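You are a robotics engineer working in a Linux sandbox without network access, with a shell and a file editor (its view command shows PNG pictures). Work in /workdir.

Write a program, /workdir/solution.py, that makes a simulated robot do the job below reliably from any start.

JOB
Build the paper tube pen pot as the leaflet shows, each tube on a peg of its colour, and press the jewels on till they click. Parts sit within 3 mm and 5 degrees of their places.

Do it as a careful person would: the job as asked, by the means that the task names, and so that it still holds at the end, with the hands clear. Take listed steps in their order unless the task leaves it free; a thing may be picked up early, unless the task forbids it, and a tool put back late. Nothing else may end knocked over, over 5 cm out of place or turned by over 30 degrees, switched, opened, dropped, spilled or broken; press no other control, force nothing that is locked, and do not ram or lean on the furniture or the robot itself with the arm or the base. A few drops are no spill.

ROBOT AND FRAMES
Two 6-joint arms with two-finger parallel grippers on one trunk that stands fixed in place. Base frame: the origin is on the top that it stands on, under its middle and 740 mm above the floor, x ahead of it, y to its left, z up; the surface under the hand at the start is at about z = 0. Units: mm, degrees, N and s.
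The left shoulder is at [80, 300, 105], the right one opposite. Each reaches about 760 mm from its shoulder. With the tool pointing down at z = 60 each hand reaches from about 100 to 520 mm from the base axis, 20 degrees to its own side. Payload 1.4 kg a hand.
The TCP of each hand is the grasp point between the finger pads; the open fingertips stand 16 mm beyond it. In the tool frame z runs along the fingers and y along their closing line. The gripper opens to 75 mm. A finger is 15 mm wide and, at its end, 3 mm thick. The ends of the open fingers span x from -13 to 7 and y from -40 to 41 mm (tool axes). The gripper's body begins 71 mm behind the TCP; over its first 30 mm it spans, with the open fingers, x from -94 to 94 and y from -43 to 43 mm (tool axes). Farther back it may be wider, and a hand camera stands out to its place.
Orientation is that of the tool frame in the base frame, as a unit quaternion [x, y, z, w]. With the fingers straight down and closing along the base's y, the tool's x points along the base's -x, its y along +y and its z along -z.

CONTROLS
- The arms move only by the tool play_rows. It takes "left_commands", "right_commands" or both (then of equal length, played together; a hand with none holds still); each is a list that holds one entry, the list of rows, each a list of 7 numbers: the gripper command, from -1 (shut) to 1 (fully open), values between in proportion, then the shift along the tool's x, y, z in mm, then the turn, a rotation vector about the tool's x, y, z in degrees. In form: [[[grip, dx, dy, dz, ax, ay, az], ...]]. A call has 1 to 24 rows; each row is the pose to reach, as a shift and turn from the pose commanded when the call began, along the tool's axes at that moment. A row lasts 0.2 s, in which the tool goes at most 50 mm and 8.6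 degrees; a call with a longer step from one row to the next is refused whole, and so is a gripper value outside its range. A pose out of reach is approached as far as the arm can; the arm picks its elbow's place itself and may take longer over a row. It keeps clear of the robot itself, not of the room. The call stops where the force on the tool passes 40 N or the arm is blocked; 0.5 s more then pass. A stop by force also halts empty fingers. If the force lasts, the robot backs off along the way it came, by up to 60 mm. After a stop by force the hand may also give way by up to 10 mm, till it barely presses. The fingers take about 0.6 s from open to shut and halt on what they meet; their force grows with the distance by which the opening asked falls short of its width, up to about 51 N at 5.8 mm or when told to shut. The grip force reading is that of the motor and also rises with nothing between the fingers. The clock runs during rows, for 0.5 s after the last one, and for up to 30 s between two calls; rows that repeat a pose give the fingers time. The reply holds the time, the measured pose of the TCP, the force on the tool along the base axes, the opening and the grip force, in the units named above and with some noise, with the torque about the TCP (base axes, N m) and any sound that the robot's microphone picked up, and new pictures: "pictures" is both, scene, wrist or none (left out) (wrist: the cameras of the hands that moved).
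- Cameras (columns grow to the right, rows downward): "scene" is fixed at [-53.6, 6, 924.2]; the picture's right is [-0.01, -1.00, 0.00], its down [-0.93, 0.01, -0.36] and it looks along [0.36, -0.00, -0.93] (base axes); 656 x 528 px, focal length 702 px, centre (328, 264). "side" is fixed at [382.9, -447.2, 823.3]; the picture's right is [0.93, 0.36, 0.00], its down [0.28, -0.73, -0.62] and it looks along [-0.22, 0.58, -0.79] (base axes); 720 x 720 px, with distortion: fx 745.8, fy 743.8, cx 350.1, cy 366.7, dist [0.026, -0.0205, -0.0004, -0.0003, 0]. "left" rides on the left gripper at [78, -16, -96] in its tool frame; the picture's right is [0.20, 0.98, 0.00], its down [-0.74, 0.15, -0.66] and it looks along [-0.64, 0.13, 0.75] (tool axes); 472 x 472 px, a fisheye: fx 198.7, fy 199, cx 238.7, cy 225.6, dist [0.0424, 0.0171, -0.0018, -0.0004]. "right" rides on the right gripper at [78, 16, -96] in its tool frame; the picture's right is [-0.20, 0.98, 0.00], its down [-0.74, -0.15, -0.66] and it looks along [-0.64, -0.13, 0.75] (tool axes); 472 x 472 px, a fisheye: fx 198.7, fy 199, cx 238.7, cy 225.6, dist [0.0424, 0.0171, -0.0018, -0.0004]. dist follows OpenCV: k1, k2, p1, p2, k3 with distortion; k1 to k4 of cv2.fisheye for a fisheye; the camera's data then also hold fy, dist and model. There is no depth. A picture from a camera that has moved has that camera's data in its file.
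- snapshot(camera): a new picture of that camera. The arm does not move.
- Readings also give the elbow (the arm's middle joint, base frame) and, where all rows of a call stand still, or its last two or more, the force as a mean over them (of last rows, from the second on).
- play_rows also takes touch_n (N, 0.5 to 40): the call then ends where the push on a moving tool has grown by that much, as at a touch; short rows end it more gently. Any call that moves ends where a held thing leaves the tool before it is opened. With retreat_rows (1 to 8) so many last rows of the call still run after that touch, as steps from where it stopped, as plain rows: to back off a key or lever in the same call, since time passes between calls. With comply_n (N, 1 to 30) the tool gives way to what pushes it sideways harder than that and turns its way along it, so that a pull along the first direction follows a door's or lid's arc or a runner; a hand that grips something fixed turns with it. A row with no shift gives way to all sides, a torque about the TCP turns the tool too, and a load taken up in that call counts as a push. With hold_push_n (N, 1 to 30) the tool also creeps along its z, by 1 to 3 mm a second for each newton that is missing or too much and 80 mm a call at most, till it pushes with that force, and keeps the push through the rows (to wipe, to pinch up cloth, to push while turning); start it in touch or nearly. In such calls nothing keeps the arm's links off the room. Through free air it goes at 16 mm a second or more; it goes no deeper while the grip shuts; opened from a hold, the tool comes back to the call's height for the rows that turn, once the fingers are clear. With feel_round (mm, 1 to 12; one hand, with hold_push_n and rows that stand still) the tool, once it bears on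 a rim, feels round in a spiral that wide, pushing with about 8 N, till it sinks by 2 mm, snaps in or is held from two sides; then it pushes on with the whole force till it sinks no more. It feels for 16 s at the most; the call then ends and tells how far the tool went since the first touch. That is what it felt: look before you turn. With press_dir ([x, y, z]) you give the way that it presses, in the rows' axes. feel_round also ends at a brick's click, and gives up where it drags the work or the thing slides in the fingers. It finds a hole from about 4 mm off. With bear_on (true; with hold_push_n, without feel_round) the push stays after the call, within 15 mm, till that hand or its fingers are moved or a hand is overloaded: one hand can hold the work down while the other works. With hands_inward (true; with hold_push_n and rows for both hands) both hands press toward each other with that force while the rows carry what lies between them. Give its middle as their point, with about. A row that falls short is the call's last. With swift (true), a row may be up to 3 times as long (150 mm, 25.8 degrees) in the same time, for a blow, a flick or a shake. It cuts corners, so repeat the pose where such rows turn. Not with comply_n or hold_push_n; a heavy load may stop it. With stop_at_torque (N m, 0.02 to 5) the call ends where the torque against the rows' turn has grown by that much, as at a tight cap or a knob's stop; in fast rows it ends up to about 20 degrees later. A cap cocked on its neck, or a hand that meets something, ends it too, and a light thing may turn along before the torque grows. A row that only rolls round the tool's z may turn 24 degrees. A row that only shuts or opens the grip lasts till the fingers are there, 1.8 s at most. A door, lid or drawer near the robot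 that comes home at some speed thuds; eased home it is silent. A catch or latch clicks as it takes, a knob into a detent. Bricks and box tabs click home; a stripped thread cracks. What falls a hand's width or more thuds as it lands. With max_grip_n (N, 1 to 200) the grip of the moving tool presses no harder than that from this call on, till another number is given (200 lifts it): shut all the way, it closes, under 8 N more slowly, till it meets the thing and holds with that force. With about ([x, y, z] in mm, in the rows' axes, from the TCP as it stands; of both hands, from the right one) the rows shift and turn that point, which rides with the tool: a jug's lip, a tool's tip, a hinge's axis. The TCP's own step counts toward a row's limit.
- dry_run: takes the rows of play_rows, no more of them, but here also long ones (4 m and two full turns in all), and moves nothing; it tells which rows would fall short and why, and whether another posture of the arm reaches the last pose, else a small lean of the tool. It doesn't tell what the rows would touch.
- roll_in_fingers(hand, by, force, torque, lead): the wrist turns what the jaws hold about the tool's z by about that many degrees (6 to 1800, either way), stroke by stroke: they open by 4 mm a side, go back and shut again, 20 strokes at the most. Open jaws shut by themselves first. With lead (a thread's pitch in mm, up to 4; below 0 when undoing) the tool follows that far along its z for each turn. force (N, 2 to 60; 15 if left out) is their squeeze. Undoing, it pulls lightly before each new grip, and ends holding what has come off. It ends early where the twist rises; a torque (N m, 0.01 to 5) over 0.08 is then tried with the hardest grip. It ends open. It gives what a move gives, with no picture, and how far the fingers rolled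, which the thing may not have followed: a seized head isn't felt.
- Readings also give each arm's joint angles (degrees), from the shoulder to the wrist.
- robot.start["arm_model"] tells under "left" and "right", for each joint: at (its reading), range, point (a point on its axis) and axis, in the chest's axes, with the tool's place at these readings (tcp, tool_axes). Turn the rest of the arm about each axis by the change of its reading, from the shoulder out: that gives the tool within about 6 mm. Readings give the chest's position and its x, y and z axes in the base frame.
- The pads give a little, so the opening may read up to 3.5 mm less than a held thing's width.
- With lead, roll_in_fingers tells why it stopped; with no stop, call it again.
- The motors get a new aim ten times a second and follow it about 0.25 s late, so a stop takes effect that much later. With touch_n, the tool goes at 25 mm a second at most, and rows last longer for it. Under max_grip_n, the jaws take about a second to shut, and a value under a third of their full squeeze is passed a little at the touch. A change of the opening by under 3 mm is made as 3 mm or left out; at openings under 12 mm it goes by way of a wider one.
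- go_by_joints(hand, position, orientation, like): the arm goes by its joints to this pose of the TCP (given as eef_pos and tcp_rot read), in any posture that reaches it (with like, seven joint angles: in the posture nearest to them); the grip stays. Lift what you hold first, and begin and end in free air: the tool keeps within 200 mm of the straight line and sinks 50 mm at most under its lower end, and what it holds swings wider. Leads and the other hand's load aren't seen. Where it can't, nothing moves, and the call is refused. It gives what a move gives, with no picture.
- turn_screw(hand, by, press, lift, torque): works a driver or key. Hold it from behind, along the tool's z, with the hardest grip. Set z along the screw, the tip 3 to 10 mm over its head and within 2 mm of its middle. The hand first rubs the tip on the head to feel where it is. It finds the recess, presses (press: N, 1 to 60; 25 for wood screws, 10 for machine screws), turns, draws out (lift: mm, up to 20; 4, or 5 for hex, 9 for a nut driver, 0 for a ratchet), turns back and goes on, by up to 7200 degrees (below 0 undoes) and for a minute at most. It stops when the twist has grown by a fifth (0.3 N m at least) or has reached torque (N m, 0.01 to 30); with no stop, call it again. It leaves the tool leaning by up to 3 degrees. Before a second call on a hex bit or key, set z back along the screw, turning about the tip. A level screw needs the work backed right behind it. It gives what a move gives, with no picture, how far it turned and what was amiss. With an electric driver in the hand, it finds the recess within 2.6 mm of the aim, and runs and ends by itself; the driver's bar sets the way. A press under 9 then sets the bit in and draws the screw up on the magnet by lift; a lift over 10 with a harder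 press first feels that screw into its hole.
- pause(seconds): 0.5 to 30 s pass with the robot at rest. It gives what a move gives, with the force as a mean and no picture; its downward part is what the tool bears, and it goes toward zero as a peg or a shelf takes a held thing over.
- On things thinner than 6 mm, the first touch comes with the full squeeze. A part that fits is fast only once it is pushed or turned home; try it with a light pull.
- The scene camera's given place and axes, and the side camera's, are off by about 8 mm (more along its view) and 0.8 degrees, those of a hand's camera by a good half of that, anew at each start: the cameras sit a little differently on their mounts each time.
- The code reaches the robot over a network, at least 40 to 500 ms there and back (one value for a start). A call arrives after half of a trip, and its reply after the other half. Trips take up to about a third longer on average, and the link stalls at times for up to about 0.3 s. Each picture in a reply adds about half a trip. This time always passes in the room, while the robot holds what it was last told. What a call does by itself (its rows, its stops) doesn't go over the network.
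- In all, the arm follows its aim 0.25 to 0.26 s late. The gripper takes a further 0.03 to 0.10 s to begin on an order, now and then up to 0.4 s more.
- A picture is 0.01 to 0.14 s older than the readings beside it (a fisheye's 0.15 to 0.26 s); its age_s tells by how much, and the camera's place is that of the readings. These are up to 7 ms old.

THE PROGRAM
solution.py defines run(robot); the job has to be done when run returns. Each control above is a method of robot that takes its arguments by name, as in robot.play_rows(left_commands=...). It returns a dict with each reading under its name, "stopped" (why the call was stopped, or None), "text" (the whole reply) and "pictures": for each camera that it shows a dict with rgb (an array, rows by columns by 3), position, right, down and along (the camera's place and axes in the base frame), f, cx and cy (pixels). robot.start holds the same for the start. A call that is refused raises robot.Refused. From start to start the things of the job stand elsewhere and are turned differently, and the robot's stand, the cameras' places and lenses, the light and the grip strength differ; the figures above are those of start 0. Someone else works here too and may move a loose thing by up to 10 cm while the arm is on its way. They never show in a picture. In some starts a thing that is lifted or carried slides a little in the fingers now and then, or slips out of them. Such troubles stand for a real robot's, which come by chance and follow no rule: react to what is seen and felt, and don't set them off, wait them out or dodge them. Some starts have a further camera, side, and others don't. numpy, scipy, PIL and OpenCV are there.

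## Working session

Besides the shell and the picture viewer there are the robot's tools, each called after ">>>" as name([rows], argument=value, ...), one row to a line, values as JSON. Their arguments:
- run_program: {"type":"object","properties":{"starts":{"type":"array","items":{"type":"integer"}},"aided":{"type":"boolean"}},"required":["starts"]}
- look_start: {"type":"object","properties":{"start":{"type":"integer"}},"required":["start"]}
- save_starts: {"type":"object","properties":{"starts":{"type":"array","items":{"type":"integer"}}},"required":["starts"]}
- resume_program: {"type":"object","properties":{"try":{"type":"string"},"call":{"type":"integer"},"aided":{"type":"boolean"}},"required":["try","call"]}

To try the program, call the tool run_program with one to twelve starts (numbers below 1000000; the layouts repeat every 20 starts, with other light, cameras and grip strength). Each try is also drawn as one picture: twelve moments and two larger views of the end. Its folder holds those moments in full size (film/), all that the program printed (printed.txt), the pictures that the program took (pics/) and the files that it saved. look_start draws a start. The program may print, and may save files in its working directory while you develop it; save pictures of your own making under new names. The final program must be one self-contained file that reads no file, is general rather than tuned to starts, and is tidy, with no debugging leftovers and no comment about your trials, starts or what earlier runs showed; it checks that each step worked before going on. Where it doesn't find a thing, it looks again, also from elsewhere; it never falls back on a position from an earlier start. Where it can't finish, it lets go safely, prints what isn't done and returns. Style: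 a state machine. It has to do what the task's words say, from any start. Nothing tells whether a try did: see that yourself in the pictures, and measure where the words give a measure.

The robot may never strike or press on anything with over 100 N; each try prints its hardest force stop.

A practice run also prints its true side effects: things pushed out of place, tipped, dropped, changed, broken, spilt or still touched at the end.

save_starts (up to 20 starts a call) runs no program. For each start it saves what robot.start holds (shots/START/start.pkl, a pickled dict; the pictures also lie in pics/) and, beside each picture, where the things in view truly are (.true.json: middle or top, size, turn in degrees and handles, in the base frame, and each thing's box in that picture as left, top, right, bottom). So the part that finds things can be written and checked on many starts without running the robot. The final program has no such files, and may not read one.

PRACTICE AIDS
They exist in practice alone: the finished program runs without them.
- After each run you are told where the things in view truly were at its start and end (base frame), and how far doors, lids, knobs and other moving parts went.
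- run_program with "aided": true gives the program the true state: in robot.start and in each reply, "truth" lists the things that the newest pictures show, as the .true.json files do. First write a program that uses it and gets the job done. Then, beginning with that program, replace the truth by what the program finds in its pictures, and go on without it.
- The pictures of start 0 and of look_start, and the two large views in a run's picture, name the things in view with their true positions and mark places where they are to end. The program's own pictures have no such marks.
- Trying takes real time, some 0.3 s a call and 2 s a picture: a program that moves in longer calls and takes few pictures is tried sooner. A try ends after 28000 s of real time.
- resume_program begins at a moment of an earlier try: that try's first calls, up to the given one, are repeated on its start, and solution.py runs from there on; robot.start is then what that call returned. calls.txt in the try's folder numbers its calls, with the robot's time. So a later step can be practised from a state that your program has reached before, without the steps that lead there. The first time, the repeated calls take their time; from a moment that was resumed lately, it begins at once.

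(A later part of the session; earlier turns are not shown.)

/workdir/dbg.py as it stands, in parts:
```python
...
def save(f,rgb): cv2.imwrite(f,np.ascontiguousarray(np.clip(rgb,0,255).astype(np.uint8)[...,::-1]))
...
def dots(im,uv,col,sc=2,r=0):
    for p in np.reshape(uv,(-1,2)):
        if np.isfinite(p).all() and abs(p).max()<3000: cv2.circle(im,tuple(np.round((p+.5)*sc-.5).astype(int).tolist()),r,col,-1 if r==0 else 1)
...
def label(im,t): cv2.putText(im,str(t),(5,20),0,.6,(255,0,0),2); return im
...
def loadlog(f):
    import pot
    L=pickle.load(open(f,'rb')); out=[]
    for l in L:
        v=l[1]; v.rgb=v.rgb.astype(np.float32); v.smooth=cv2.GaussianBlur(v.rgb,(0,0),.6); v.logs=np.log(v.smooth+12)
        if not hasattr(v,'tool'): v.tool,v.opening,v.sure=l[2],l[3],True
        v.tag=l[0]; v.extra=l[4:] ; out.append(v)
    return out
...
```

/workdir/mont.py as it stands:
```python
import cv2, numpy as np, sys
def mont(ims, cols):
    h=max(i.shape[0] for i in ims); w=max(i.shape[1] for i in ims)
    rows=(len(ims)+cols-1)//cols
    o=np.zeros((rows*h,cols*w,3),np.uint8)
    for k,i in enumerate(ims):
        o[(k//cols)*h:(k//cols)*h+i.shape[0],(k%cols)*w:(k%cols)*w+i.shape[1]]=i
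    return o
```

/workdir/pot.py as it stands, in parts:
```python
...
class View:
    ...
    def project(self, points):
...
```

>>> run_program(starts=[21,23,24,27,28,33,35,36])

```text
start 21: the program ran to its end; ended at 34 s after 12 calls; force stops 0; side effects: none; picture: runs/010_start21/film.png
truly, at the start (base frame, mm): gold paper tube middle [304.0, 215.0, 53.0], turned -90.0 degrees; black paper tube middle [249.0, 162.0, 53.0], turned -90.0 degrees; purple paper tube middle [249.0, -121.0, 53.0], turned -90.0 degrees; purple paper tube middle [304.0, 268.0, 53.0], turned -90.0 degrees; black paper tube middle [304.0, -121.0, 53.0], turned -90.0 degrees; gold paper tube middle [249.0, 268.0, 53.0], turned -90.0 degrees; gold paper tube middle [249.0, -68.0, 53.0], turned -90.0 degrees; black paper tube middle [249.0, -174.0, 53.0], turned -90.0 degrees; purple paper tube middle [304.0, -174.0, 53.0], turned -90.0 degrees; purple paper tube middle [249.0, 215.0, 53.0], turned -90.0 degrees; black paper tube middle [304.0, 162.0, 53.0], turned -90.0 degrees; gold paper tube middle [304.0, -68.0, 53.0], turned -90.0 degrees; glitter rim middle [443.0, 238.0, 20.0], turned -88.0 degrees; pot divider middle [409.0, 47.0, 68.0], turned -90.0 degrees; red jewel middle [502.0, 136.0, 16.0], turned 9.0 degrees; red jewel middle [400.0, -132.0, 16.0], turned 45.0 degrees
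truly, at the end (base frame, mm): gold paper tube middle [304.0, 215.0, 53.0], turned -90.0 degrees; black paper tube middle [249.0, 162.0, 53.0], turned -90.0 degrees; purple paper tube middle [249.0, -121.0, 53.0], turned -90.0 degrees; purple paper tube middle [304.0, 268.0, 53.0], turned -90.0 degrees; black paper tube middle [304.0, -121.0, 53.0], turned -90.0 degrees; gold paper tube middle [249.0, 268.0, 53.0], turned -90.0 degrees; gold paper tube middle [249.0, -68.0, 53.0], turned -90.0 degrees; black paper tube middle [249.0, -174.0, 53.0], turned -90.0 degrees; purple paper tube middle [304.0, -174.0, 53.0], turned -90.0 degrees; purple paper tube middle [249.0, 215.0, 53.0], turned -90.0 degrees; black paper tube middle [304.0, 162.0, 53.0], turned -90.0 degrees; gold paper tube middle [304.0, -68.0, 53.0], turned -90.0 degrees; glitter rim middle [443.0, 238.0, 20.0], turned -88.0 degrees; pot divider middle [409.0, 47.0, 68.0], turned -90.0 degrees; red jewel middle [502.0, 136.0, 16.0], turned 9.0 degrees; red jewel middle [400.0, -132.0, 16.0], turned 45.0 degrees
   TEXT 2 ["left joints allow a turn about the tool's z of: [120.0, -120.0]"]
   TEXT 4 ["left joints allow a turn about the tool's z of: [150.0, -100.0]"]
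   TEXT 6 ["left joints allow a turn about the tool's z of: [120.0, -120.0]"]
   TEXT 9 ["left joints allow a turn about the tool's z of: [110.0, -130.0]"]
   TEXT 14 ["left joints allow a turn about the tool's z of: [130.0, -120.0]"]
[ 0.4 -3.6  2. ] [1, 1, 1, 1]
   TEXT 18 ["right joints allow a turn about the tool's z of: [130.0, -110.0]"]
   TEXT 21 ["right joints allow a turn about the tool's z of: [80.0, -170.0]"]
   TEXT 24 ["right joints allow a turn about the tool's z of: [130.0, -110.0]"]
   TEXT 26 ["right joints allow a turn about the tool's z of: [120.0, -120.0]"]
   TEXT 32 ["right joints allow a turn about the tool's z of: [130.0, -120.0]"]
   TEXT 34 ["right joints allow a turn about the tool's z of: [130.0, -130.0]"]
[-3.4 -2.8  1.6] [1, 1, 1, 1]

start 23: the program crashed; ended at 29 s after 10 calls; force stops 0; side effects: none; picture: runs/010_start23/film.png
truly, at the start (base frame, mm): gold paper tube middle [304.0, 315.0, 53.0], turned -90.0 degrees; black paper tube middle [249.0, 262.0, 53.0], turned -90.0 degrees; purple paper tube middle [249.0, -21.0, 53.0], turned -90.0 degrees; purple paper tube middle [304.0, 368.0, 53.0], turned -90.0 degrees; black paper tube middle [304.0, -21.0, 53.0], turned -90.0 degrees; gold paper tube middle [249.0, 368.0, 53.0], turned -90.0 degrees; gold paper tube middle [249.0, 32.0, 53.0], turned -90.0 degrees; black paper tube middle [249.0, -74.0, 53.0], turned -90.0 degrees; purple paper tube middle [304.0, -74.0, 53.0], turned -90.0 degrees; purple paper tube middle [249.0, 315.0, 53.0], turned -90.0 degrees; black paper tube middle [304.0, 262.0, 53.0], turned -90.0 degrees; gold paper tube middle [304.0, 32.0, 53.0], turned -90.0 degrees; glitter rim middle [439.0, 259.0, 20.0], turned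 -132.0 degrees; pot divider middle [409.0, 147.0, 68.0], turned -90.0 degrees; red jewel middle [499.0, 72.0, 16.0], turned -172.0 degrees; red jewel middle [451.0, 122.0, 16.0], turned -67.0 degrees
truly, at the end (base frame, mm): gold paper tube middle [304.0, 315.0, 53.0], turned -90.0 degrees; black paper tube middle [249.0, 262.0, 53.0], turned -90.0 degrees; purple paper tube middle [249.0, -21.0, 53.0], turned -90.0 degrees; purple paper tube middle [304.0, 368.0, 53.0], turned -90.0 degrees; black paper tube middle [304.0, -21.0, 53.0], turned -90.0 degrees; gold paper tube middle [249.0, 368.0, 53.0], turned -90.0 degrees; gold paper tube middle [249.0, 32.0, 53.0], turned -90.0 degrees; black paper tube middle [249.0, -74.0, 53.0], turned -90.0 degrees; purple paper tube middle [304.0, -74.0, 53.0], turned -90.0 degrees; purple paper tube middle [249.0, 315.0, 53.0], turned -90.0 degrees; black paper tube middle [304.0, 262.0, 53.0], turned -90.0 degrees; gold paper tube middle [304.0, 32.0, 53.0], turned -90.0 degrees; glitter rim middle [439.0, 259.0, 20.0], turned -132.0 degrees; pot divider middle [409.0, 147.0, 68.0], turned -90.0 degrees; red jewel middle [499.0, 72.0, 16.0], turned -172.0 degrees; red jewel middle [451.0, 122.0, 16.0], turned -67.0 degrees
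   TEXT 2 ["left joints allow a turn about the tool's z of: [120.0, -120.0]"]
   TEXT 4 ["left joints allow a turn about the tool's z of: [120.0, -130.0]"]
   TEXT 7 ["left joints allow a turn about the tool's z of: [130.0, -110.0]"]
   TEXT 9 ["left joints allow a turn about the tool's z of: [120.0, -120.0]"]
   TEXT 14 ["left joints allow a turn about the tool's z of: [130.0, -130.0]"]
[0.8 1.5 1.9] [1, 1, 1, 1]
   TEXT 17 ["right joints allow a turn about the tool's z of: [120.0, -120.0]"]
   TEXT 19 ["right joints allow a turn about the tool's z of: [110.0, -130.0]"]
   TEXT 21 ["right joints allow a turn about the tool's z of: [120.0, -120.0]"]
   TEXT 27 ["right joints allow a turn about the tool's z of: [120.0, -120.0]"]
   TEXT 29 ["right joints allow a turn about the tool's z of: [120.0, -130.0]"]
Traceback (most recent call last):
  File "solution.py", line 8, in run
    vs=c.calibrate(a); c.park(a)
                       ~~~~~~^^^
  File "/workdir/pot.py", line 1111, in park
    self.travel(arm, tools[cost.argmin()], space, 12.0, look=False)
    ~~~~~~~~~~~^^^^^^^^^^^^^^^^^^^^^^^^^^^^^^^^^^^^^^^^^^^^^^^^^^^^
  File "/workdir/pot.py", line 1093, in travel
    raise Trouble(f"the {arm.name} arm was stopped on its way: {why}")
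pot.Trouble: the right arm was stopped on its way: the arm fell short

start 24: the program ran to its end; ended at 32 s after 12 calls; force stops 0; side effects: none; picture: runs/010_start24/film.png
truly, at the start (base frame, mm): gold paper tube middle [204.0, 165.0, 53.0], turned -90.0 degrees; black paper tube middle [149.0, 112.0, 53.0], turned -90.0 degrees; purple paper tube middle [149.0, -171.0, 53.0], turned -90.0 degrees; purple paper tube middle [204.0, 218.0, 53.0], turned -90.0 degrees; black paper tube middle [204.0, -171.0, 53.0], turned -90.0 degrees; gold paper tube middle [149.0, 218.0, 53.0], turned -90.0 degrees; gold paper tube middle [149.0, -118.0, 53.0], turned -90.0 degrees; black paper tube middle [149.0, -224.0, 53.0], turned -90.0 degrees; purple paper tube middle [204.0, -224.0, 53.0], turned -90.0 degrees; purple paper tube middle [149.0, 165.0, 53.0], turned -90.0 degrees; black paper tube middle [204.0, 112.0, 53.0], turned -90.0 degrees; gold paper tube middle [204.0, -118.0, 53.0], turned -90.0 degrees; glitter rim middle [347.0, 146.0, 20.0], turned 99.0 degrees; pot divider middle [309.0, -3.0, 68.0], turned -90.0 degrees; red jewel middle [373.0, -108.0, 16.0], turned 71.0 degrees; red jewel middle [261.0, -183.0, 16.0], turned 142.0 degrees
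truly, at the end (base frame, mm): gold paper tube middle [204.0, 165.0, 53.0], turned -90.0 degrees; black paper tube middle [149.0, 112.0, 53.0], turned -90.0 degrees; purple paper tube middle [149.0, -171.0, 53.0], turned -90.0 degrees; purple paper tube middle [204.0, 218.0, 53.0], turned -90.0 degrees; black paper tube middle [204.0, -171.0, 53.0], turned -90.0 degrees; gold paper tube middle [149.0, 218.0, 53.0], turned -90.0 degrees; gold paper tube middle [149.0, -118.0, 53.0], turned -90.0 degrees; black paper tube middle [149.0, -224.0, 53.0], turned -90.0 degrees; purple paper tube middle [204.0, -224.0, 53.0], turned -90.0 degrees; purple paper tube middle [149.0, 165.0, 53.0], turned -90.0 degrees; black paper tube middle [204.0, 112.0, 53.0], turned -90.0 degrees; gold paper tube middle [204.0, -118.0, 53.0], turned -90.0 degrees; glitter rim middle [347.0, 146.0, 20.0], turned 99.0 degrees; pot divider middle [309.0, -3.0, 68.0], turned -90.0 degrees; red jewel middle [373.0, -108.0, 16.0], turned 71.0 degrees; red jewel middle [261.0, -183.0, 16.0], turned 142.0 degrees
   TEXT 3 ["left joints allow a turn about the tool's z of: [110.0, -130.0]"]
   TEXT 5 ["left joints allow a turn about the tool's z of: [140.0, -120.0]"]
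   TEXT 7 ["left joints allow a turn about the tool's z of: [120.0, -120.0]"]
   TEXT 10 ["left joints allow a turn about the tool's z of: [130.0, -110.0]"]
   TEXT 16 ["left joints allow a turn about the tool's z of: [130.0, -130.0]"]
[-2.8  4.8  0.4] [1, 1, 1, 1]
   TEXT 18 ["right joints allow a turn about the tool's z of: [130.0, -110.0]"]
   TEXT 20 ["right joints allow a turn about the tool's z of: [120.0, -140.0]"]
   TEXT 23 ["right joints allow a turn about the tool's z of: [120.0, -120.0]"]
   TEXT 25 ["right joints allow a turn about the tool's z of: [110.0, -130.0]"]
   TEXT 31 ["right joints allow a turn about the tool's z of: [130.0, -120.0]"]
   TEXT 32 ["right joints allow a turn about the tool's z of: [130.0, -120.0]"]
[-3.  -2.5  1.8] [1, 1, 1, 1]

start 27: the program ran to its end; ended at 37 s after 12 calls; force stops 0; side effects: none; picture: runs/010_start27/film.png
truly, at the start (base frame, mm): gold paper tube middle [332.0, 114.0, 53.0], turned -135.0 degrees; black paper tube middle [255.0, 115.0, 53.0], turned -135.0 degrees; purple paper tube middle [55.0, -85.0, 53.0], turned -135.0 degrees; purple paper tube middle [369.0, 151.0, 53.0], turned -135.0 degrees; black paper tube middle [94.0, -124.0, 53.0], turned -135.0 degrees; gold paper tube middle [330.0, 190.0, 53.0], turned -135.0 degrees; gold paper tube middle [93.0, -47.0, 53.0], turned -135.0 degrees; black paper tube middle [18.0, -122.0, 53.0], turned -135.0 degrees; purple paper tube middle [57.0, -161.0, 53.0], turned -135.0 degrees; purple paper tube middle [293.0, 153.0, 53.0], turned -135.0 degrees; black paper tube middle [294.0, 76.0, 53.0], turned -135.0 degrees; gold paper tube middle [132.0, -86.0, 53.0], turned -135.0 degrees; glitter rim middle [436.0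, 71.0, 20.0], turned 125.0 degrees; pot divider middle [287.0, -79.0, 68.0], turned -135.0 degrees; red jewel middle [405.0, -46.0, 16.0], turned 137.0 degrees; red jewel middle [250.0, -227.0, 16.0], turned -43.0 degrees
truly, at the end (base frame, mm): gold paper tube middle [332.0, 114.0, 53.0], turned -135.0 degrees; black paper tube middle [255.0, 115.0, 53.0], turned -135.0 degrees; purple paper tube middle [55.0, -85.0, 53.0], turned -135.0 degrees; purple paper tube middle [369.0, 151.0, 53.0], turned -135.0 degrees; black paper tube middle [94.0, -124.0, 53.0], turned -135.0 degrees; gold paper tube middle [330.0, 190.0, 53.0], turned -135.0 degrees; gold paper tube middle [93.0, -47.0, 53.0], turned -135.0 degrees; black paper tube middle [18.0, -122.0, 53.0], turned -135.0 degrees; purple paper tube middle [57.0, -161.0, 53.0], turned -135.0 degrees; purple paper tube middle [293.0, 153.0, 53.0], turned -135.0 degrees; black paper tube middle [294.0, 76.0, 53.0], turned -135.0 degrees; gold paper tube middle [132.0, -86.0, 53.0], turned -135.0 degrees; glitter rim middle [436.0, 71.0, 20.0], turned 125.0 degrees; pot divider middle [287.0, -79.0, 68.0], turned -135.0 degrees; red jewel middle [405.0, -46.0, 16.0], turned 137.0 degrees; red jewel middle [250.0, -227.0, 16.0], turned -43.0 degrees
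   TEXT 5 ["left joints allow a turn about the tool's z of: [140.0, -100.0]"]
   TEXT 7 ["left joints allow a turn about the tool's z of: [110.0, -130.0]"]
   TEXT 10 ["left joints allow a turn about the tool's z of: [120.0, -130.0]"]
   TEXT 12 ["left joints allow a turn about the tool's z of: [110.0, -130.0]"]
   TEXT 18 ["left joints allow a turn about the tool's z of: [120.0, -130.0]"]
   TEXT 20 ["left joints allow a turn about the tool's z of: [120.0, -130.0]"]
[2.7 0.8 6.7] [1, 1, 1, 1]
   TEXT 22 ["right joints allow a turn about the tool's z of: [130.0, -140.0]"]
   TEXT 26 ["right joints allow a turn about the tool's z of: [150.0, -120.0]"]
   TEXT 29 ["right joints allow a turn about the tool's z of: [110.0, -130.0]"]
   TEXT 32 ["right joints allow a turn about the tool's z of: [120.0, -130.0]"]
   TEXT 37 ["right joints allow a turn about the tool's z of: [120.0, -130.0]"]
[-0.  -2.  -1.3] [1, 1, 1, 1]

start 28: the program crashed; ended at 34 s after 11 calls; force stops 1, the hardest at 41 N; side effects: none; picture: runs/010_start28/film.png
truly, at the start (base frame, mm): gold paper tube middle [254.0, 315.0, 53.0], turned -90.0 degrees; black paper tube middle [199.0, 262.0, 53.0], turned -90.0 degrees; purple paper tube middle [199.0, -21.0, 53.0], turned -90.0 degrees; purple paper tube middle [254.0, 368.0, 53.0], turned -90.0 degrees; black paper tube middle [254.0, -21.0, 53.0], turned -90.0 degrees; gold paper tube middle [199.0, 368.0, 53.0], turned -90.0 degrees; gold paper tube middle [199.0, 32.0, 53.0], turned -90.0 degrees; black paper tube middle [199.0, -74.0, 53.0], turned -90.0 degrees; purple paper tube middle [254.0, -74.0, 53.0], turned -90.0 degrees; purple paper tube middle [199.0, 315.0, 53.0], turned -90.0 degrees; black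 paper tube middle [254.0, 262.0, 53.0], turned -90.0 degrees; gold paper tube middle [254.0, 32.0, 53.0], turned -90.0 degrees; glitter rim middle [383.0, 313.0, 20.0], turned 135.0 degrees; pot divider middle [359.0, 147.0, 68.0], turned -90.0 degrees; red jewel middle [434.0, -36.0, 16.0], turned -140.0 degrees; red jewel middle [323.0, 79.0, 16.0], turned 85.0 degrees
truly, at the end (base frame, mm): gold paper tube middle [254.0, 315.0, 53.0], turned -90.0 degrees; black paper tube middle [199.0, 262.0, 53.0], turned -90.0 degrees; purple paper tube middle [199.0, -21.0, 53.0], turned -90.0 degrees; purple paper tube middle [254.0, 368.0, 53.0], turned -90.0 degrees; black paper tube middle [254.0, -21.0, 53.0], turned -90.0 degrees; gold paper tube middle [199.0, 368.0, 53.0], turned -90.0 degrees; gold paper tube middle [199.0, 32.0, 53.0], turned -90.0 degrees; black paper tube middle [199.0, -74.0, 53.0], turned -90.0 degrees; purple paper tube middle [254.0, -74.0, 53.0], turned -90.0 degrees; purple paper tube middle [199.0, 315.0, 53.0], turned -90.0 degrees; black paper tube middle [254.0, 262.0, 53.0], turned -90.0 degrees; gold paper tube middle [254.0, 32.0, 53.0], turned -90.0 degrees; glitter rim middle [383.0, 313.0, 20.0], turned 135.0 degrees; pot divider middle [359.0, 147.0, 68.0], turned -90.0 degrees; red jewel middle [434.0, -36.0, 16.0], turned -140.0 degrees; red jewel middle [323.0, 79.0, 16.0], turned 85.0 degrees
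   TEXT 2 ["left joints allow a turn about the tool's z of: [120.0, -120.0]"]
   TEXT 5 ["left joints allow a turn about the tool's z of: [120.0, -140.0]"]
   TEXT 7 ["left joints allow a turn about the tool's z of: [120.0, -140.0]"]
   TEXT 10 ["left joints allow a turn about the tool's z of: [120.0, -120.0]"]
   TEXT 14 ["left joints allow a turn about the tool's z of: [130.0, -130.0]"]
[ 2.8 -1.2 -1.4] [1, 1, 1, 1]
   TEXT 18 ["right joints allow a turn about the tool's z of: [110.0, -120.0]"]
   TEXT 21 ["right joints allow a turn about the tool's z of: [100.0, -140.0]"]
   TEXT 23 ["right joints allow a turn about the tool's z of: [110.0, -120.0]"]
   TEXT 25 ["right joints allow a turn about the tool's z of: [110.0, -130.0]"]
   TEXT 32 ["right joints allow a turn about the tool's z of: [120.0, -130.0]"]
   TEXT 34 ["right joints allow a turn about the tool's z of: [130.0, -120.0]", 'stops so far: 1, the hardest at 41 N', 'stopped in row 9 (right hand): the force on the tool passed its limit at 41 N (the readings are from after the stop); the commanded pose is now the measured one']
Traceback (most recent call last):
  File "solution.py", line 8, in run
    vs=c.calibrate(a); c.park(a)
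                       ~~~~~~^^^
  File "/workdir/pot.py", line 1111, in park
    self.travel(arm, tools[cost.argmin()], space, 12.0, look=False)
    ~~~~~~~~~~~^^^^^^^^^^^^^^^^^^^^^^^^^^^^^^^^^^^^^^^^^^^^^^^^^^^^
  File "/workdir/pot.py", line 1093, in travel
    raise Trouble(f"the {arm.name} arm was stopped on its way: {why}")
pot.Trouble: the right arm was stopped on its way: stopped in row 9 (right hand): the force on the tool passed its limit at 41 N (the readings are from after the stop); the commanded pose is now the measured one

start 33: the program crashed; ended at 33 s after 10 calls; force stops 0; side effects: none; picture: runs/010_start33/film.png
truly, at the start (base frame, mm): gold paper tube middle [304.0, 315.0, 53.0], turned -90.0 degrees; black paper tube middle [249.0, 262.0, 53.0], turned -90.0 degrees; purple paper tube middle [249.0, -21.0, 53.0], turned -90.0 degrees; purple paper tube middle [304.0, 368.0, 53.0], turned -90.0 degrees; black paper tube middle [304.0, -21.0, 53.0], turned -90.0 degrees; gold paper tube middle [249.0, 368.0, 53.0], turned -90.0 degrees; gold paper tube middle [249.0, 32.0, 53.0], turned -90.0 degrees; black paper tube middle [249.0, -74.0, 53.0], turned -90.0 degrees; purple paper tube middle [304.0, -74.0, 53.0], turned -90.0 degrees; purple paper tube middle [249.0, 315.0, 53.0], turned -90.0 degrees; black paper tube middle [304.0, 262.0, 53.0], turned -90.0 degrees; gold paper tube middle [304.0, 32.0, 53.0], turned -90.0 degrees; glitter rim middle [420.0, 330.0, 20.0], turned -141.0 degrees; pot divider middle [409.0, 147.0, 68.0], turned -90.0 degrees; red jewel middle [505.0, -13.0, 16.0], turned 0.0 degrees; red jewel middle [497.0, 215.0, 16.0], turned -26.0 degrees
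truly, at the end (base frame, mm): gold paper tube middle [304.0, 315.0, 53.0], turned -90.0 degrees; black paper tube middle [249.0, 262.0, 53.0], turned -90.0 degrees; purple paper tube middle [249.0, -21.0, 53.0], turned -90.0 degrees; purple paper tube middle [304.0, 368.0, 53.0], turned -90.0 degrees; black paper tube middle [304.0, -21.0, 53.0], turned -90.0 degrees; gold paper tube middle [249.0, 368.0, 53.0], turned -90.0 degrees; gold paper tube middle [249.0, 32.0, 53.0], turned -90.0 degrees; black paper tube middle [249.0, -74.0, 53.0], turned -90.0 degrees; purple paper tube middle [304.0, -74.0, 53.0], turned -90.0 degrees; purple paper tube middle [249.0, 315.0, 53.0], turned -90.0 degrees; black paper tube middle [304.0, 262.0, 53.0], turned -90.0 degrees; gold paper tube middle [304.0, 32.0, 53.0], turned -90.0 degrees; glitter rim middle [420.0, 330.0, 20.0], turned -141.0 degrees; pot divider middle [409.0, 147.0, 68.0], turned -90.0 degrees; red jewel middle [505.0, -13.0, 16.0], turned 0.0 degrees; red jewel middle [497.0, 215.0, 16.0], turned -26.0 degrees
   TEXT 2 ["left joints allow a turn about the tool's z of: [120.0, -120.0]", 'head pan, tilt: [7.5, 59.3]']
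   TEXT 5 ["left joints allow a turn about the tool's z of: [120.0, -130.0]", 'head pan, tilt: [7.5, 59.3]']
   TEXT 7 ["left joints allow a turn about the tool's z of: [130.0, -120.0]", 'head pan, tilt: [7.5, 59.3]']
   TEXT 10 ["left joints allow a turn about the tool's z of: [120.0, -120.0]", 'head pan, tilt: [7.5, 59.3]']
   TEXT 15 ["left joints allow a turn about the tool's z of: [130.0, -130.0]", 'head pan, tilt: [7.5, 59.3]']
[-6.3  4.8  6.2] [1, 1, 1, 1]
   TEXT 19 ["right joints allow a turn about the tool's z of: [120.0, -120.0]", 'head pan, tilt: [7.5, 59.3]']
   TEXT 22 ["right joints allow a turn about the tool's z of: [110.0, -130.0]", 'head pan, tilt: [7.5, 59.3]']
   TEXT 24 ["right joints allow a turn about the tool's z of: [120.0, -120.0]", 'head pan, tilt: [7.5, 59.3]']
   TEXT 30 ["right joints allow a turn about the tool's z of: [120.0, -120.0]", 'head pan, tilt: [7.5, 59.2]']
   TEXT 33 ["right joints allow a turn about the tool's z of: [130.0, -130.0]", 'head pan, tilt: [7.5, 59.3]']
Traceback (most recent call last):
  File "solution.py", line 8, in run
    vs=c.calibrate(a); c.park(a)
                       ~~~~~~^^^
  File "/workdir/pot.py", line 1111, in park
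    self.travel(arm, tools[cost.argmin()], space, 12.0, look=False)
    ~~~~~~~~~~~^^^^^^^^^^^^^^^^^^^^^^^^^^^^^^^^^^^^^^^^^^^^^^^^^^^^
  File "/workdir/pot.py", line 1093, in travel
    raise Trouble(f"the {arm.name} arm was stopped on its way: {why}")
pot.Trouble: the right arm was stopped on its way: the arm fell short

start 35: the program crashed; ended at 36 s after 11 calls; force stops 0; side effects: none; picture: runs/010_start35/film.png
truly, at the start (base frame, mm): gold paper tube middle [304.0, 315.0, 53.0], turned -90.0 degrees; black paper tube middle [249.0, 262.0, 53.0], turned -90.0 degrees; purple paper tube middle [249.0, -21.0, 53.0], turned -90.0 degrees; purple paper tube middle [304.0, 368.0, 53.0], turned -90.0 degrees; black paper tube middle [304.0, -21.0, 53.0], turned -90.0 degrees; gold paper tube middle [249.0, 368.0, 53.0], turned -90.0 degrees; gold paper tube middle [249.0, 32.0, 53.0], turned -90.0 degrees; black paper tube middle [249.0, -74.0, 53.0], turned -90.0 degrees; purple paper tube middle [304.0, -74.0, 53.0], turned -90.0 degrees; purple paper tube middle [249.0, 315.0, 53.0], turned -90.0 degrees; black paper tube middle [304.0, 262.0, 53.0], turned -90.0 degrees; gold paper tube middle [304.0, 32.0, 53.0], turned -90.0 degrees; glitter rim middle [396.0, 287.0, 20.0], turned -112.0 degrees; pot divider middle [409.0, 147.0, 68.0], turned -90.0 degrees; red jewel middle [391.0, 60.0, 16.0], turned -109.0 degrees; red jewel middle [453.0, 99.0, 16.0], turned 172.0 degrees
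truly, at the end (base frame, mm): gold paper tube middle [304.0, 315.0, 53.0], turned -90.0 degrees; black paper tube middle [249.0, 262.0, 53.0], turned -90.0 degrees; purple paper tube middle [249.0, -21.0, 53.0], turned -90.0 degrees; purple paper tube middle [304.0, 368.0, 53.0], turned -90.0 degrees; black paper tube middle [304.0, -21.0, 53.0], turned -90.0 degrees; gold paper tube middle [249.0, 368.0, 53.0], turned -90.0 degrees; gold paper tube middle [249.0, 32.0, 53.0], turned -90.0 degrees; black paper tube middle [249.0, -74.0, 53.0], turned -90.0 degrees; purple paper tube middle [304.0, -74.0, 53.0], turned -90.0 degrees; purple paper tube middle [249.0, 315.0, 53.0], turned -90.0 degrees; black paper tube middle [304.0, 262.0, 53.0], turned -90.0 degrees; gold paper tube middle [304.0, 32.0, 53.0], turned -90.0 degrees; glitter rim middle [396.0, 287.0, 20.0], turned -112.0 degrees; pot divider middle [409.0, 147.0, 68.0], turned -90.0 degrees; red jewel middle [391.0, 60.0, 16.0], turned -109.0 degrees; red jewel middle [453.0, 99.0, 16.0], turned 172.0 degrees
   TEXT 3 ["left joints allow a turn about the tool's z of: [120.0, -120.0]"]
   TEXT 5 ["left joints allow a turn about the tool's z of: [120.0, -130.0]"]
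   TEXT 8 ["left joints allow a turn about the tool's z of: [130.0, -120.0]"]
   TEXT 10 ["left joints allow a turn about the tool's z of: [120.0, -120.0]"]
   TEXT 16 ["left joints allow a turn about the tool's z of: [130.0, -120.0]"]
[-7.4  1.9  8.4] [1, 1, 1, 1]
   TEXT 20 ["right joints allow a turn about the tool's z of: [120.0, -120.0]"]
   TEXT 22 ["right joints allow a turn about the tool's z of: [110.0, -130.0]"]
   TEXT 25 ["right joints allow a turn about the tool's z of: [120.0, -120.0]"]
   TEXT 27 ["right joints allow a turn about the tool's z of: [110.0, -130.0]"]
   TEXT 34 ["right joints allow a turn about the tool's z of: [120.0, -130.0]"]
   TEXT 36 ["right joints allow a turn about the tool's z of: [130.0, -130.0]"]
Traceback (most recent call last):
  File "solution.py", line 8, in run
    vs=c.calibrate(a); c.park(a)
                       ~~~~~~^^^
  File "/workdir/pot.py", line 1111, in park
    self.travel(arm, tools[cost.argmin()], space, 12.0, look=False)
    ~~~~~~~~~~~^^^^^^^^^^^^^^^^^^^^^^^^^^^^^^^^^^^^^^^^^^^^^^^^^^^^
  File "/workdir/pot.py", line 1093, in travel
    raise Trouble(f"the {arm.name} arm was stopped on its way: {why}")
pot.Trouble: the right arm was stopped on its way: the arm fell short

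start 36: the program ran to its end; ended at 33 s after 12 calls; force stops 0; side effects: none; picture: runs/010_start36/film.png
truly, at the start (base frame, mm): gold paper tube middle [254.0, 265.0, 53.0], turned -90.0 degrees; black paper tube middle [199.0, 212.0, 53.0], turned -90.0 degrees; purple paper tube middle [199.0, -71.0, 53.0], turned -90.0 degrees; purple paper tube middle [254.0, 318.0, 53.0], turned -90.0 degrees; black paper tube middle [254.0, -71.0, 53.0], turned -90.0 degrees; gold paper tube middle [199.0, 318.0, 53.0], turned -90.0 degrees; gold paper tube middle [199.0, -18.0, 53.0], turned -90.0 degrees; black paper tube middle [199.0, -124.0, 53.0], turned -90.0 degrees; purple paper tube middle [254.0, -124.0, 53.0], turned -90.0 degrees; purple paper tube middle [199.0, 265.0, 53.0], turned -90.0 degrees; black paper tube middle [254.0, 212.0, 53.0], turned -90.0 degrees; gold paper tube middle [254.0, -18.0, 53.0], turned -90.0 degrees; glitter rim middle [366.0, 267.0, 20.0], turned -170.0 degrees; pot divider middle [359.0, 97.0, 68.0], turned -90.0 degrees; red jewel middle [404.0, 96.0, 16.0], turned 149.0 degrees; red jewel middle [450.0, -97.0, 16.0], turned -96.0 degrees
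truly, at the end (base frame, mm): gold paper tube middle [254.0, 265.0, 53.0], turned -90.0 degrees; black paper tube middle [199.0, 212.0, 53.0], turned -90.0 degrees; purple paper tube middle [199.0, -71.0, 53.0], turned -90.0 degrees; purple paper tube middle [254.0, 318.0, 53.0], turned -90.0 degrees; black paper tube middle [254.0, -71.0, 53.0], turned -90.0 degrees; gold paper tube middle [199.0, 318.0, 53.0], turned -90.0 degrees; gold paper tube middle [199.0, -18.0, 53.0], turned -90.0 degrees; black paper tube middle [199.0, -124.0, 53.0], turned -90.0 degrees; purple paper tube middle [254.0, -124.0, 53.0], turned -90.0 degrees; purple paper tube middle [199.0, 265.0, 53.0], turned -90.0 degrees; black paper tube middle [254.0, 212.0, 53.0], turned -90.0 degrees; gold paper tube middle [254.0, -18.0, 53.0], turned -90.0 degrees; glitter rim middle [366.0, 267.0, 20.0], turned -170.0 degrees; pot divider middle [359.0, 97.0, 68.0], turned -90.0 degrees; red jewel middle [404.0, 96.0, 16.0], turned 149.0 degrees; red jewel middle [450.0, -97.0, 16.0], turned -96.0 degrees
   TEXT 3 ["left joints allow a turn about the tool's z of: [110.0, -130.0]"]
   TEXT 5 ["left joints allow a turn about the tool's z of: [140.0, -120.0]"]
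   TEXT 7 ["left joints allow a turn about the tool's z of: [120.0, -120.0]"]
   TEXT 9 ["left joints allow a turn about the tool's z of: [130.0, -110.0]"]
   TEXT 14 ["left joints allow a turn about the tool's z of: [130.0, -120.0]"]
[ 0.3 -2.5  3.6] [1, 1, 1, 1]
   TEXT 19 ["right joints allow a turn about the tool's z of: [120.0, -120.0]"]
   TEXT 21 ["right joints allow a turn about the tool's z of: [110.0, -140.0]"]
   TEXT 23 ["right joints allow a turn about the tool's z of: [120.0, -120.0]"]
   TEXT 25 ["right joints allow a turn about the tool's z of: [110.0, -130.0]"]
   TEXT 31 ["right joints allow a turn about the tool's z of: [120.0, -130.0]"]
   TEXT 33 ["right joints allow a turn about the tool's z of: [130.0, -130.0]"]
[3.9 2.3 2.4] [1, 1, 1, 1]
```

```bash
cd /workdir; ls runs/010_start28/film runs/010_start28/pics | head -40; python3 - <<'E'
from dbg import *
import glob
a=cv2.imread('runs/010_start28/film.png'); print(a.shape)
p=sorted(glob.glob('runs/010_start28/pics/*right.png'))
ims=[cv2.resize(a[600:],None,fx=1,fy=1)]+[np.hstack([cv2.imread(f) for f in (p[0],p[1],p[3])])]
cv2.imwrite('v/a.png',mont(ims,1))
E
```

```text
runs/010_start28/film:
00_0s.png
01_0s.png
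02_7s.png
03_7s.png
04_14s.png
05_14s.png
06_21s.png
07_21s.png
08_32s.png
09_32s.png
10_34s.png
11_34s.png

runs/010_start28/pics:
000_left.json
000_left.png
000_right.json
000_right.png
000_scene.json
000_scene.png
000_side.json
000_side.png
001_left.json
001_left.png
002_left.json
002_left.png
003_left.json
003_left.png
005_left.json
005_left.png
008_right.json
008_right.png
009_right.json
009_right.png
011_right.json
011_right.png
012_right.json
012_right.png
(1000, 1280, 3)
```

View /workdir/v/a.png

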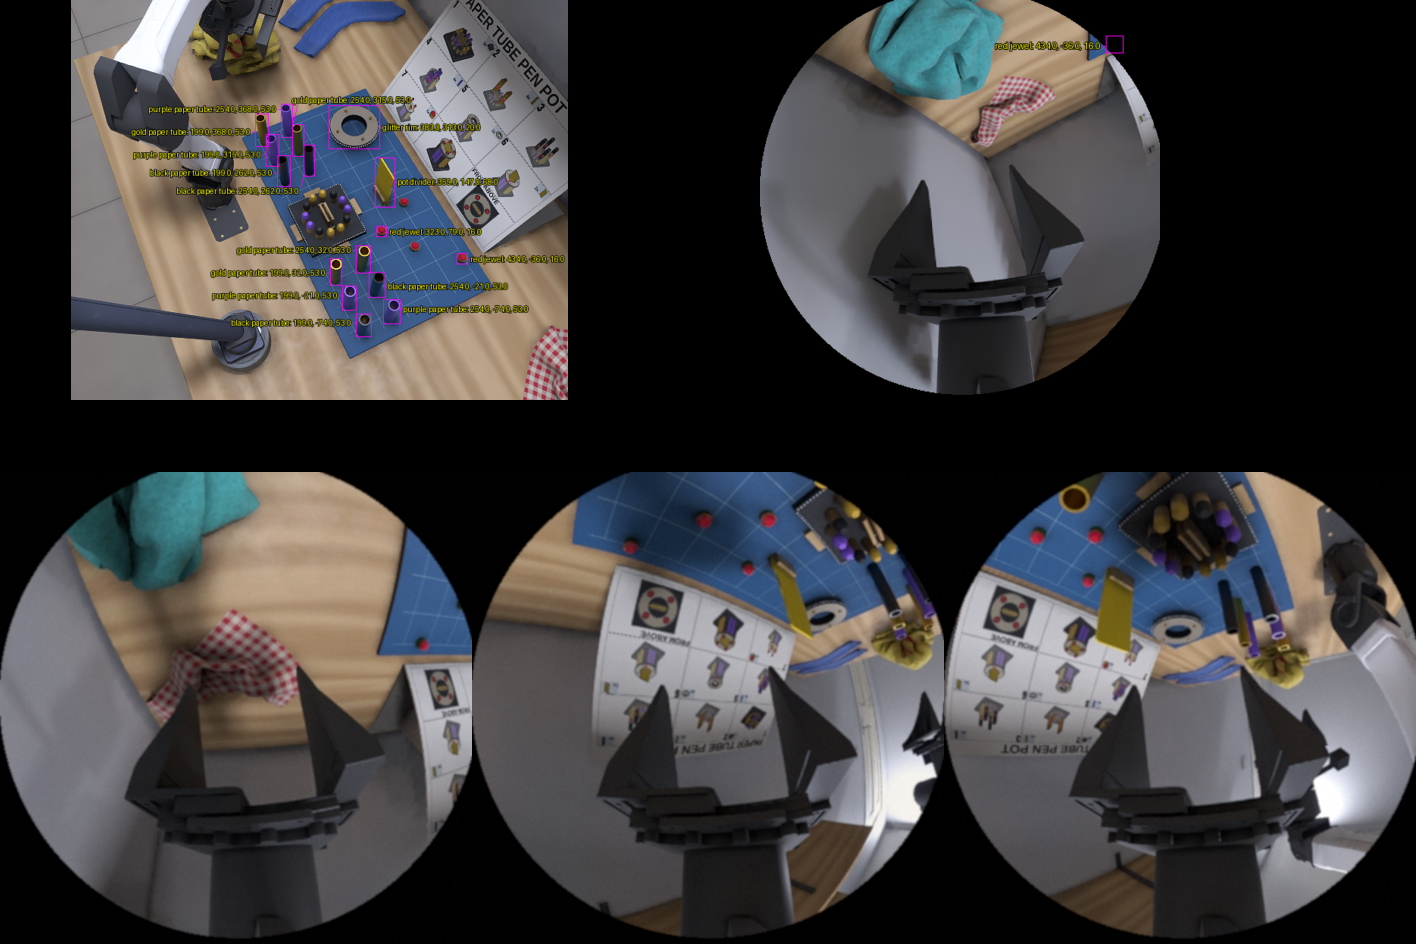

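```bash
cd /workdir && cat > t9.py <<'E'
from pot import *; from dbg import *
B=loadlog('runs/009_start0/log.pkl'); D={}
for v in B: D.setdefault(v.tag,v)
ims=[]
for k in ('L0','L2','rim5','R0','R3','B0'):
    v=D[k]; im=big(v,1.3,.6)
    s=np.arange(-600,900,25.)
    for z,col in ((500,(255,0,0)),(600,(0,255,0)),(700,(0,0,255))):
        dots(im,v.project(np.c_[0*s+440,s,0*s+z]),col,1.3,1)
    s=np.arange(-300,440,25.)
    for y,col in ((-550,(255,0,255)),(-650,(0,255,255))): dots(im,v.project(np.c_[s,0*s+y,0*s]),col,1.3,1)
    ims.append(label(im,k))
save('v/a.png',mont(ims,3))
E
python3 t9.py
```

```text
(no output)
```

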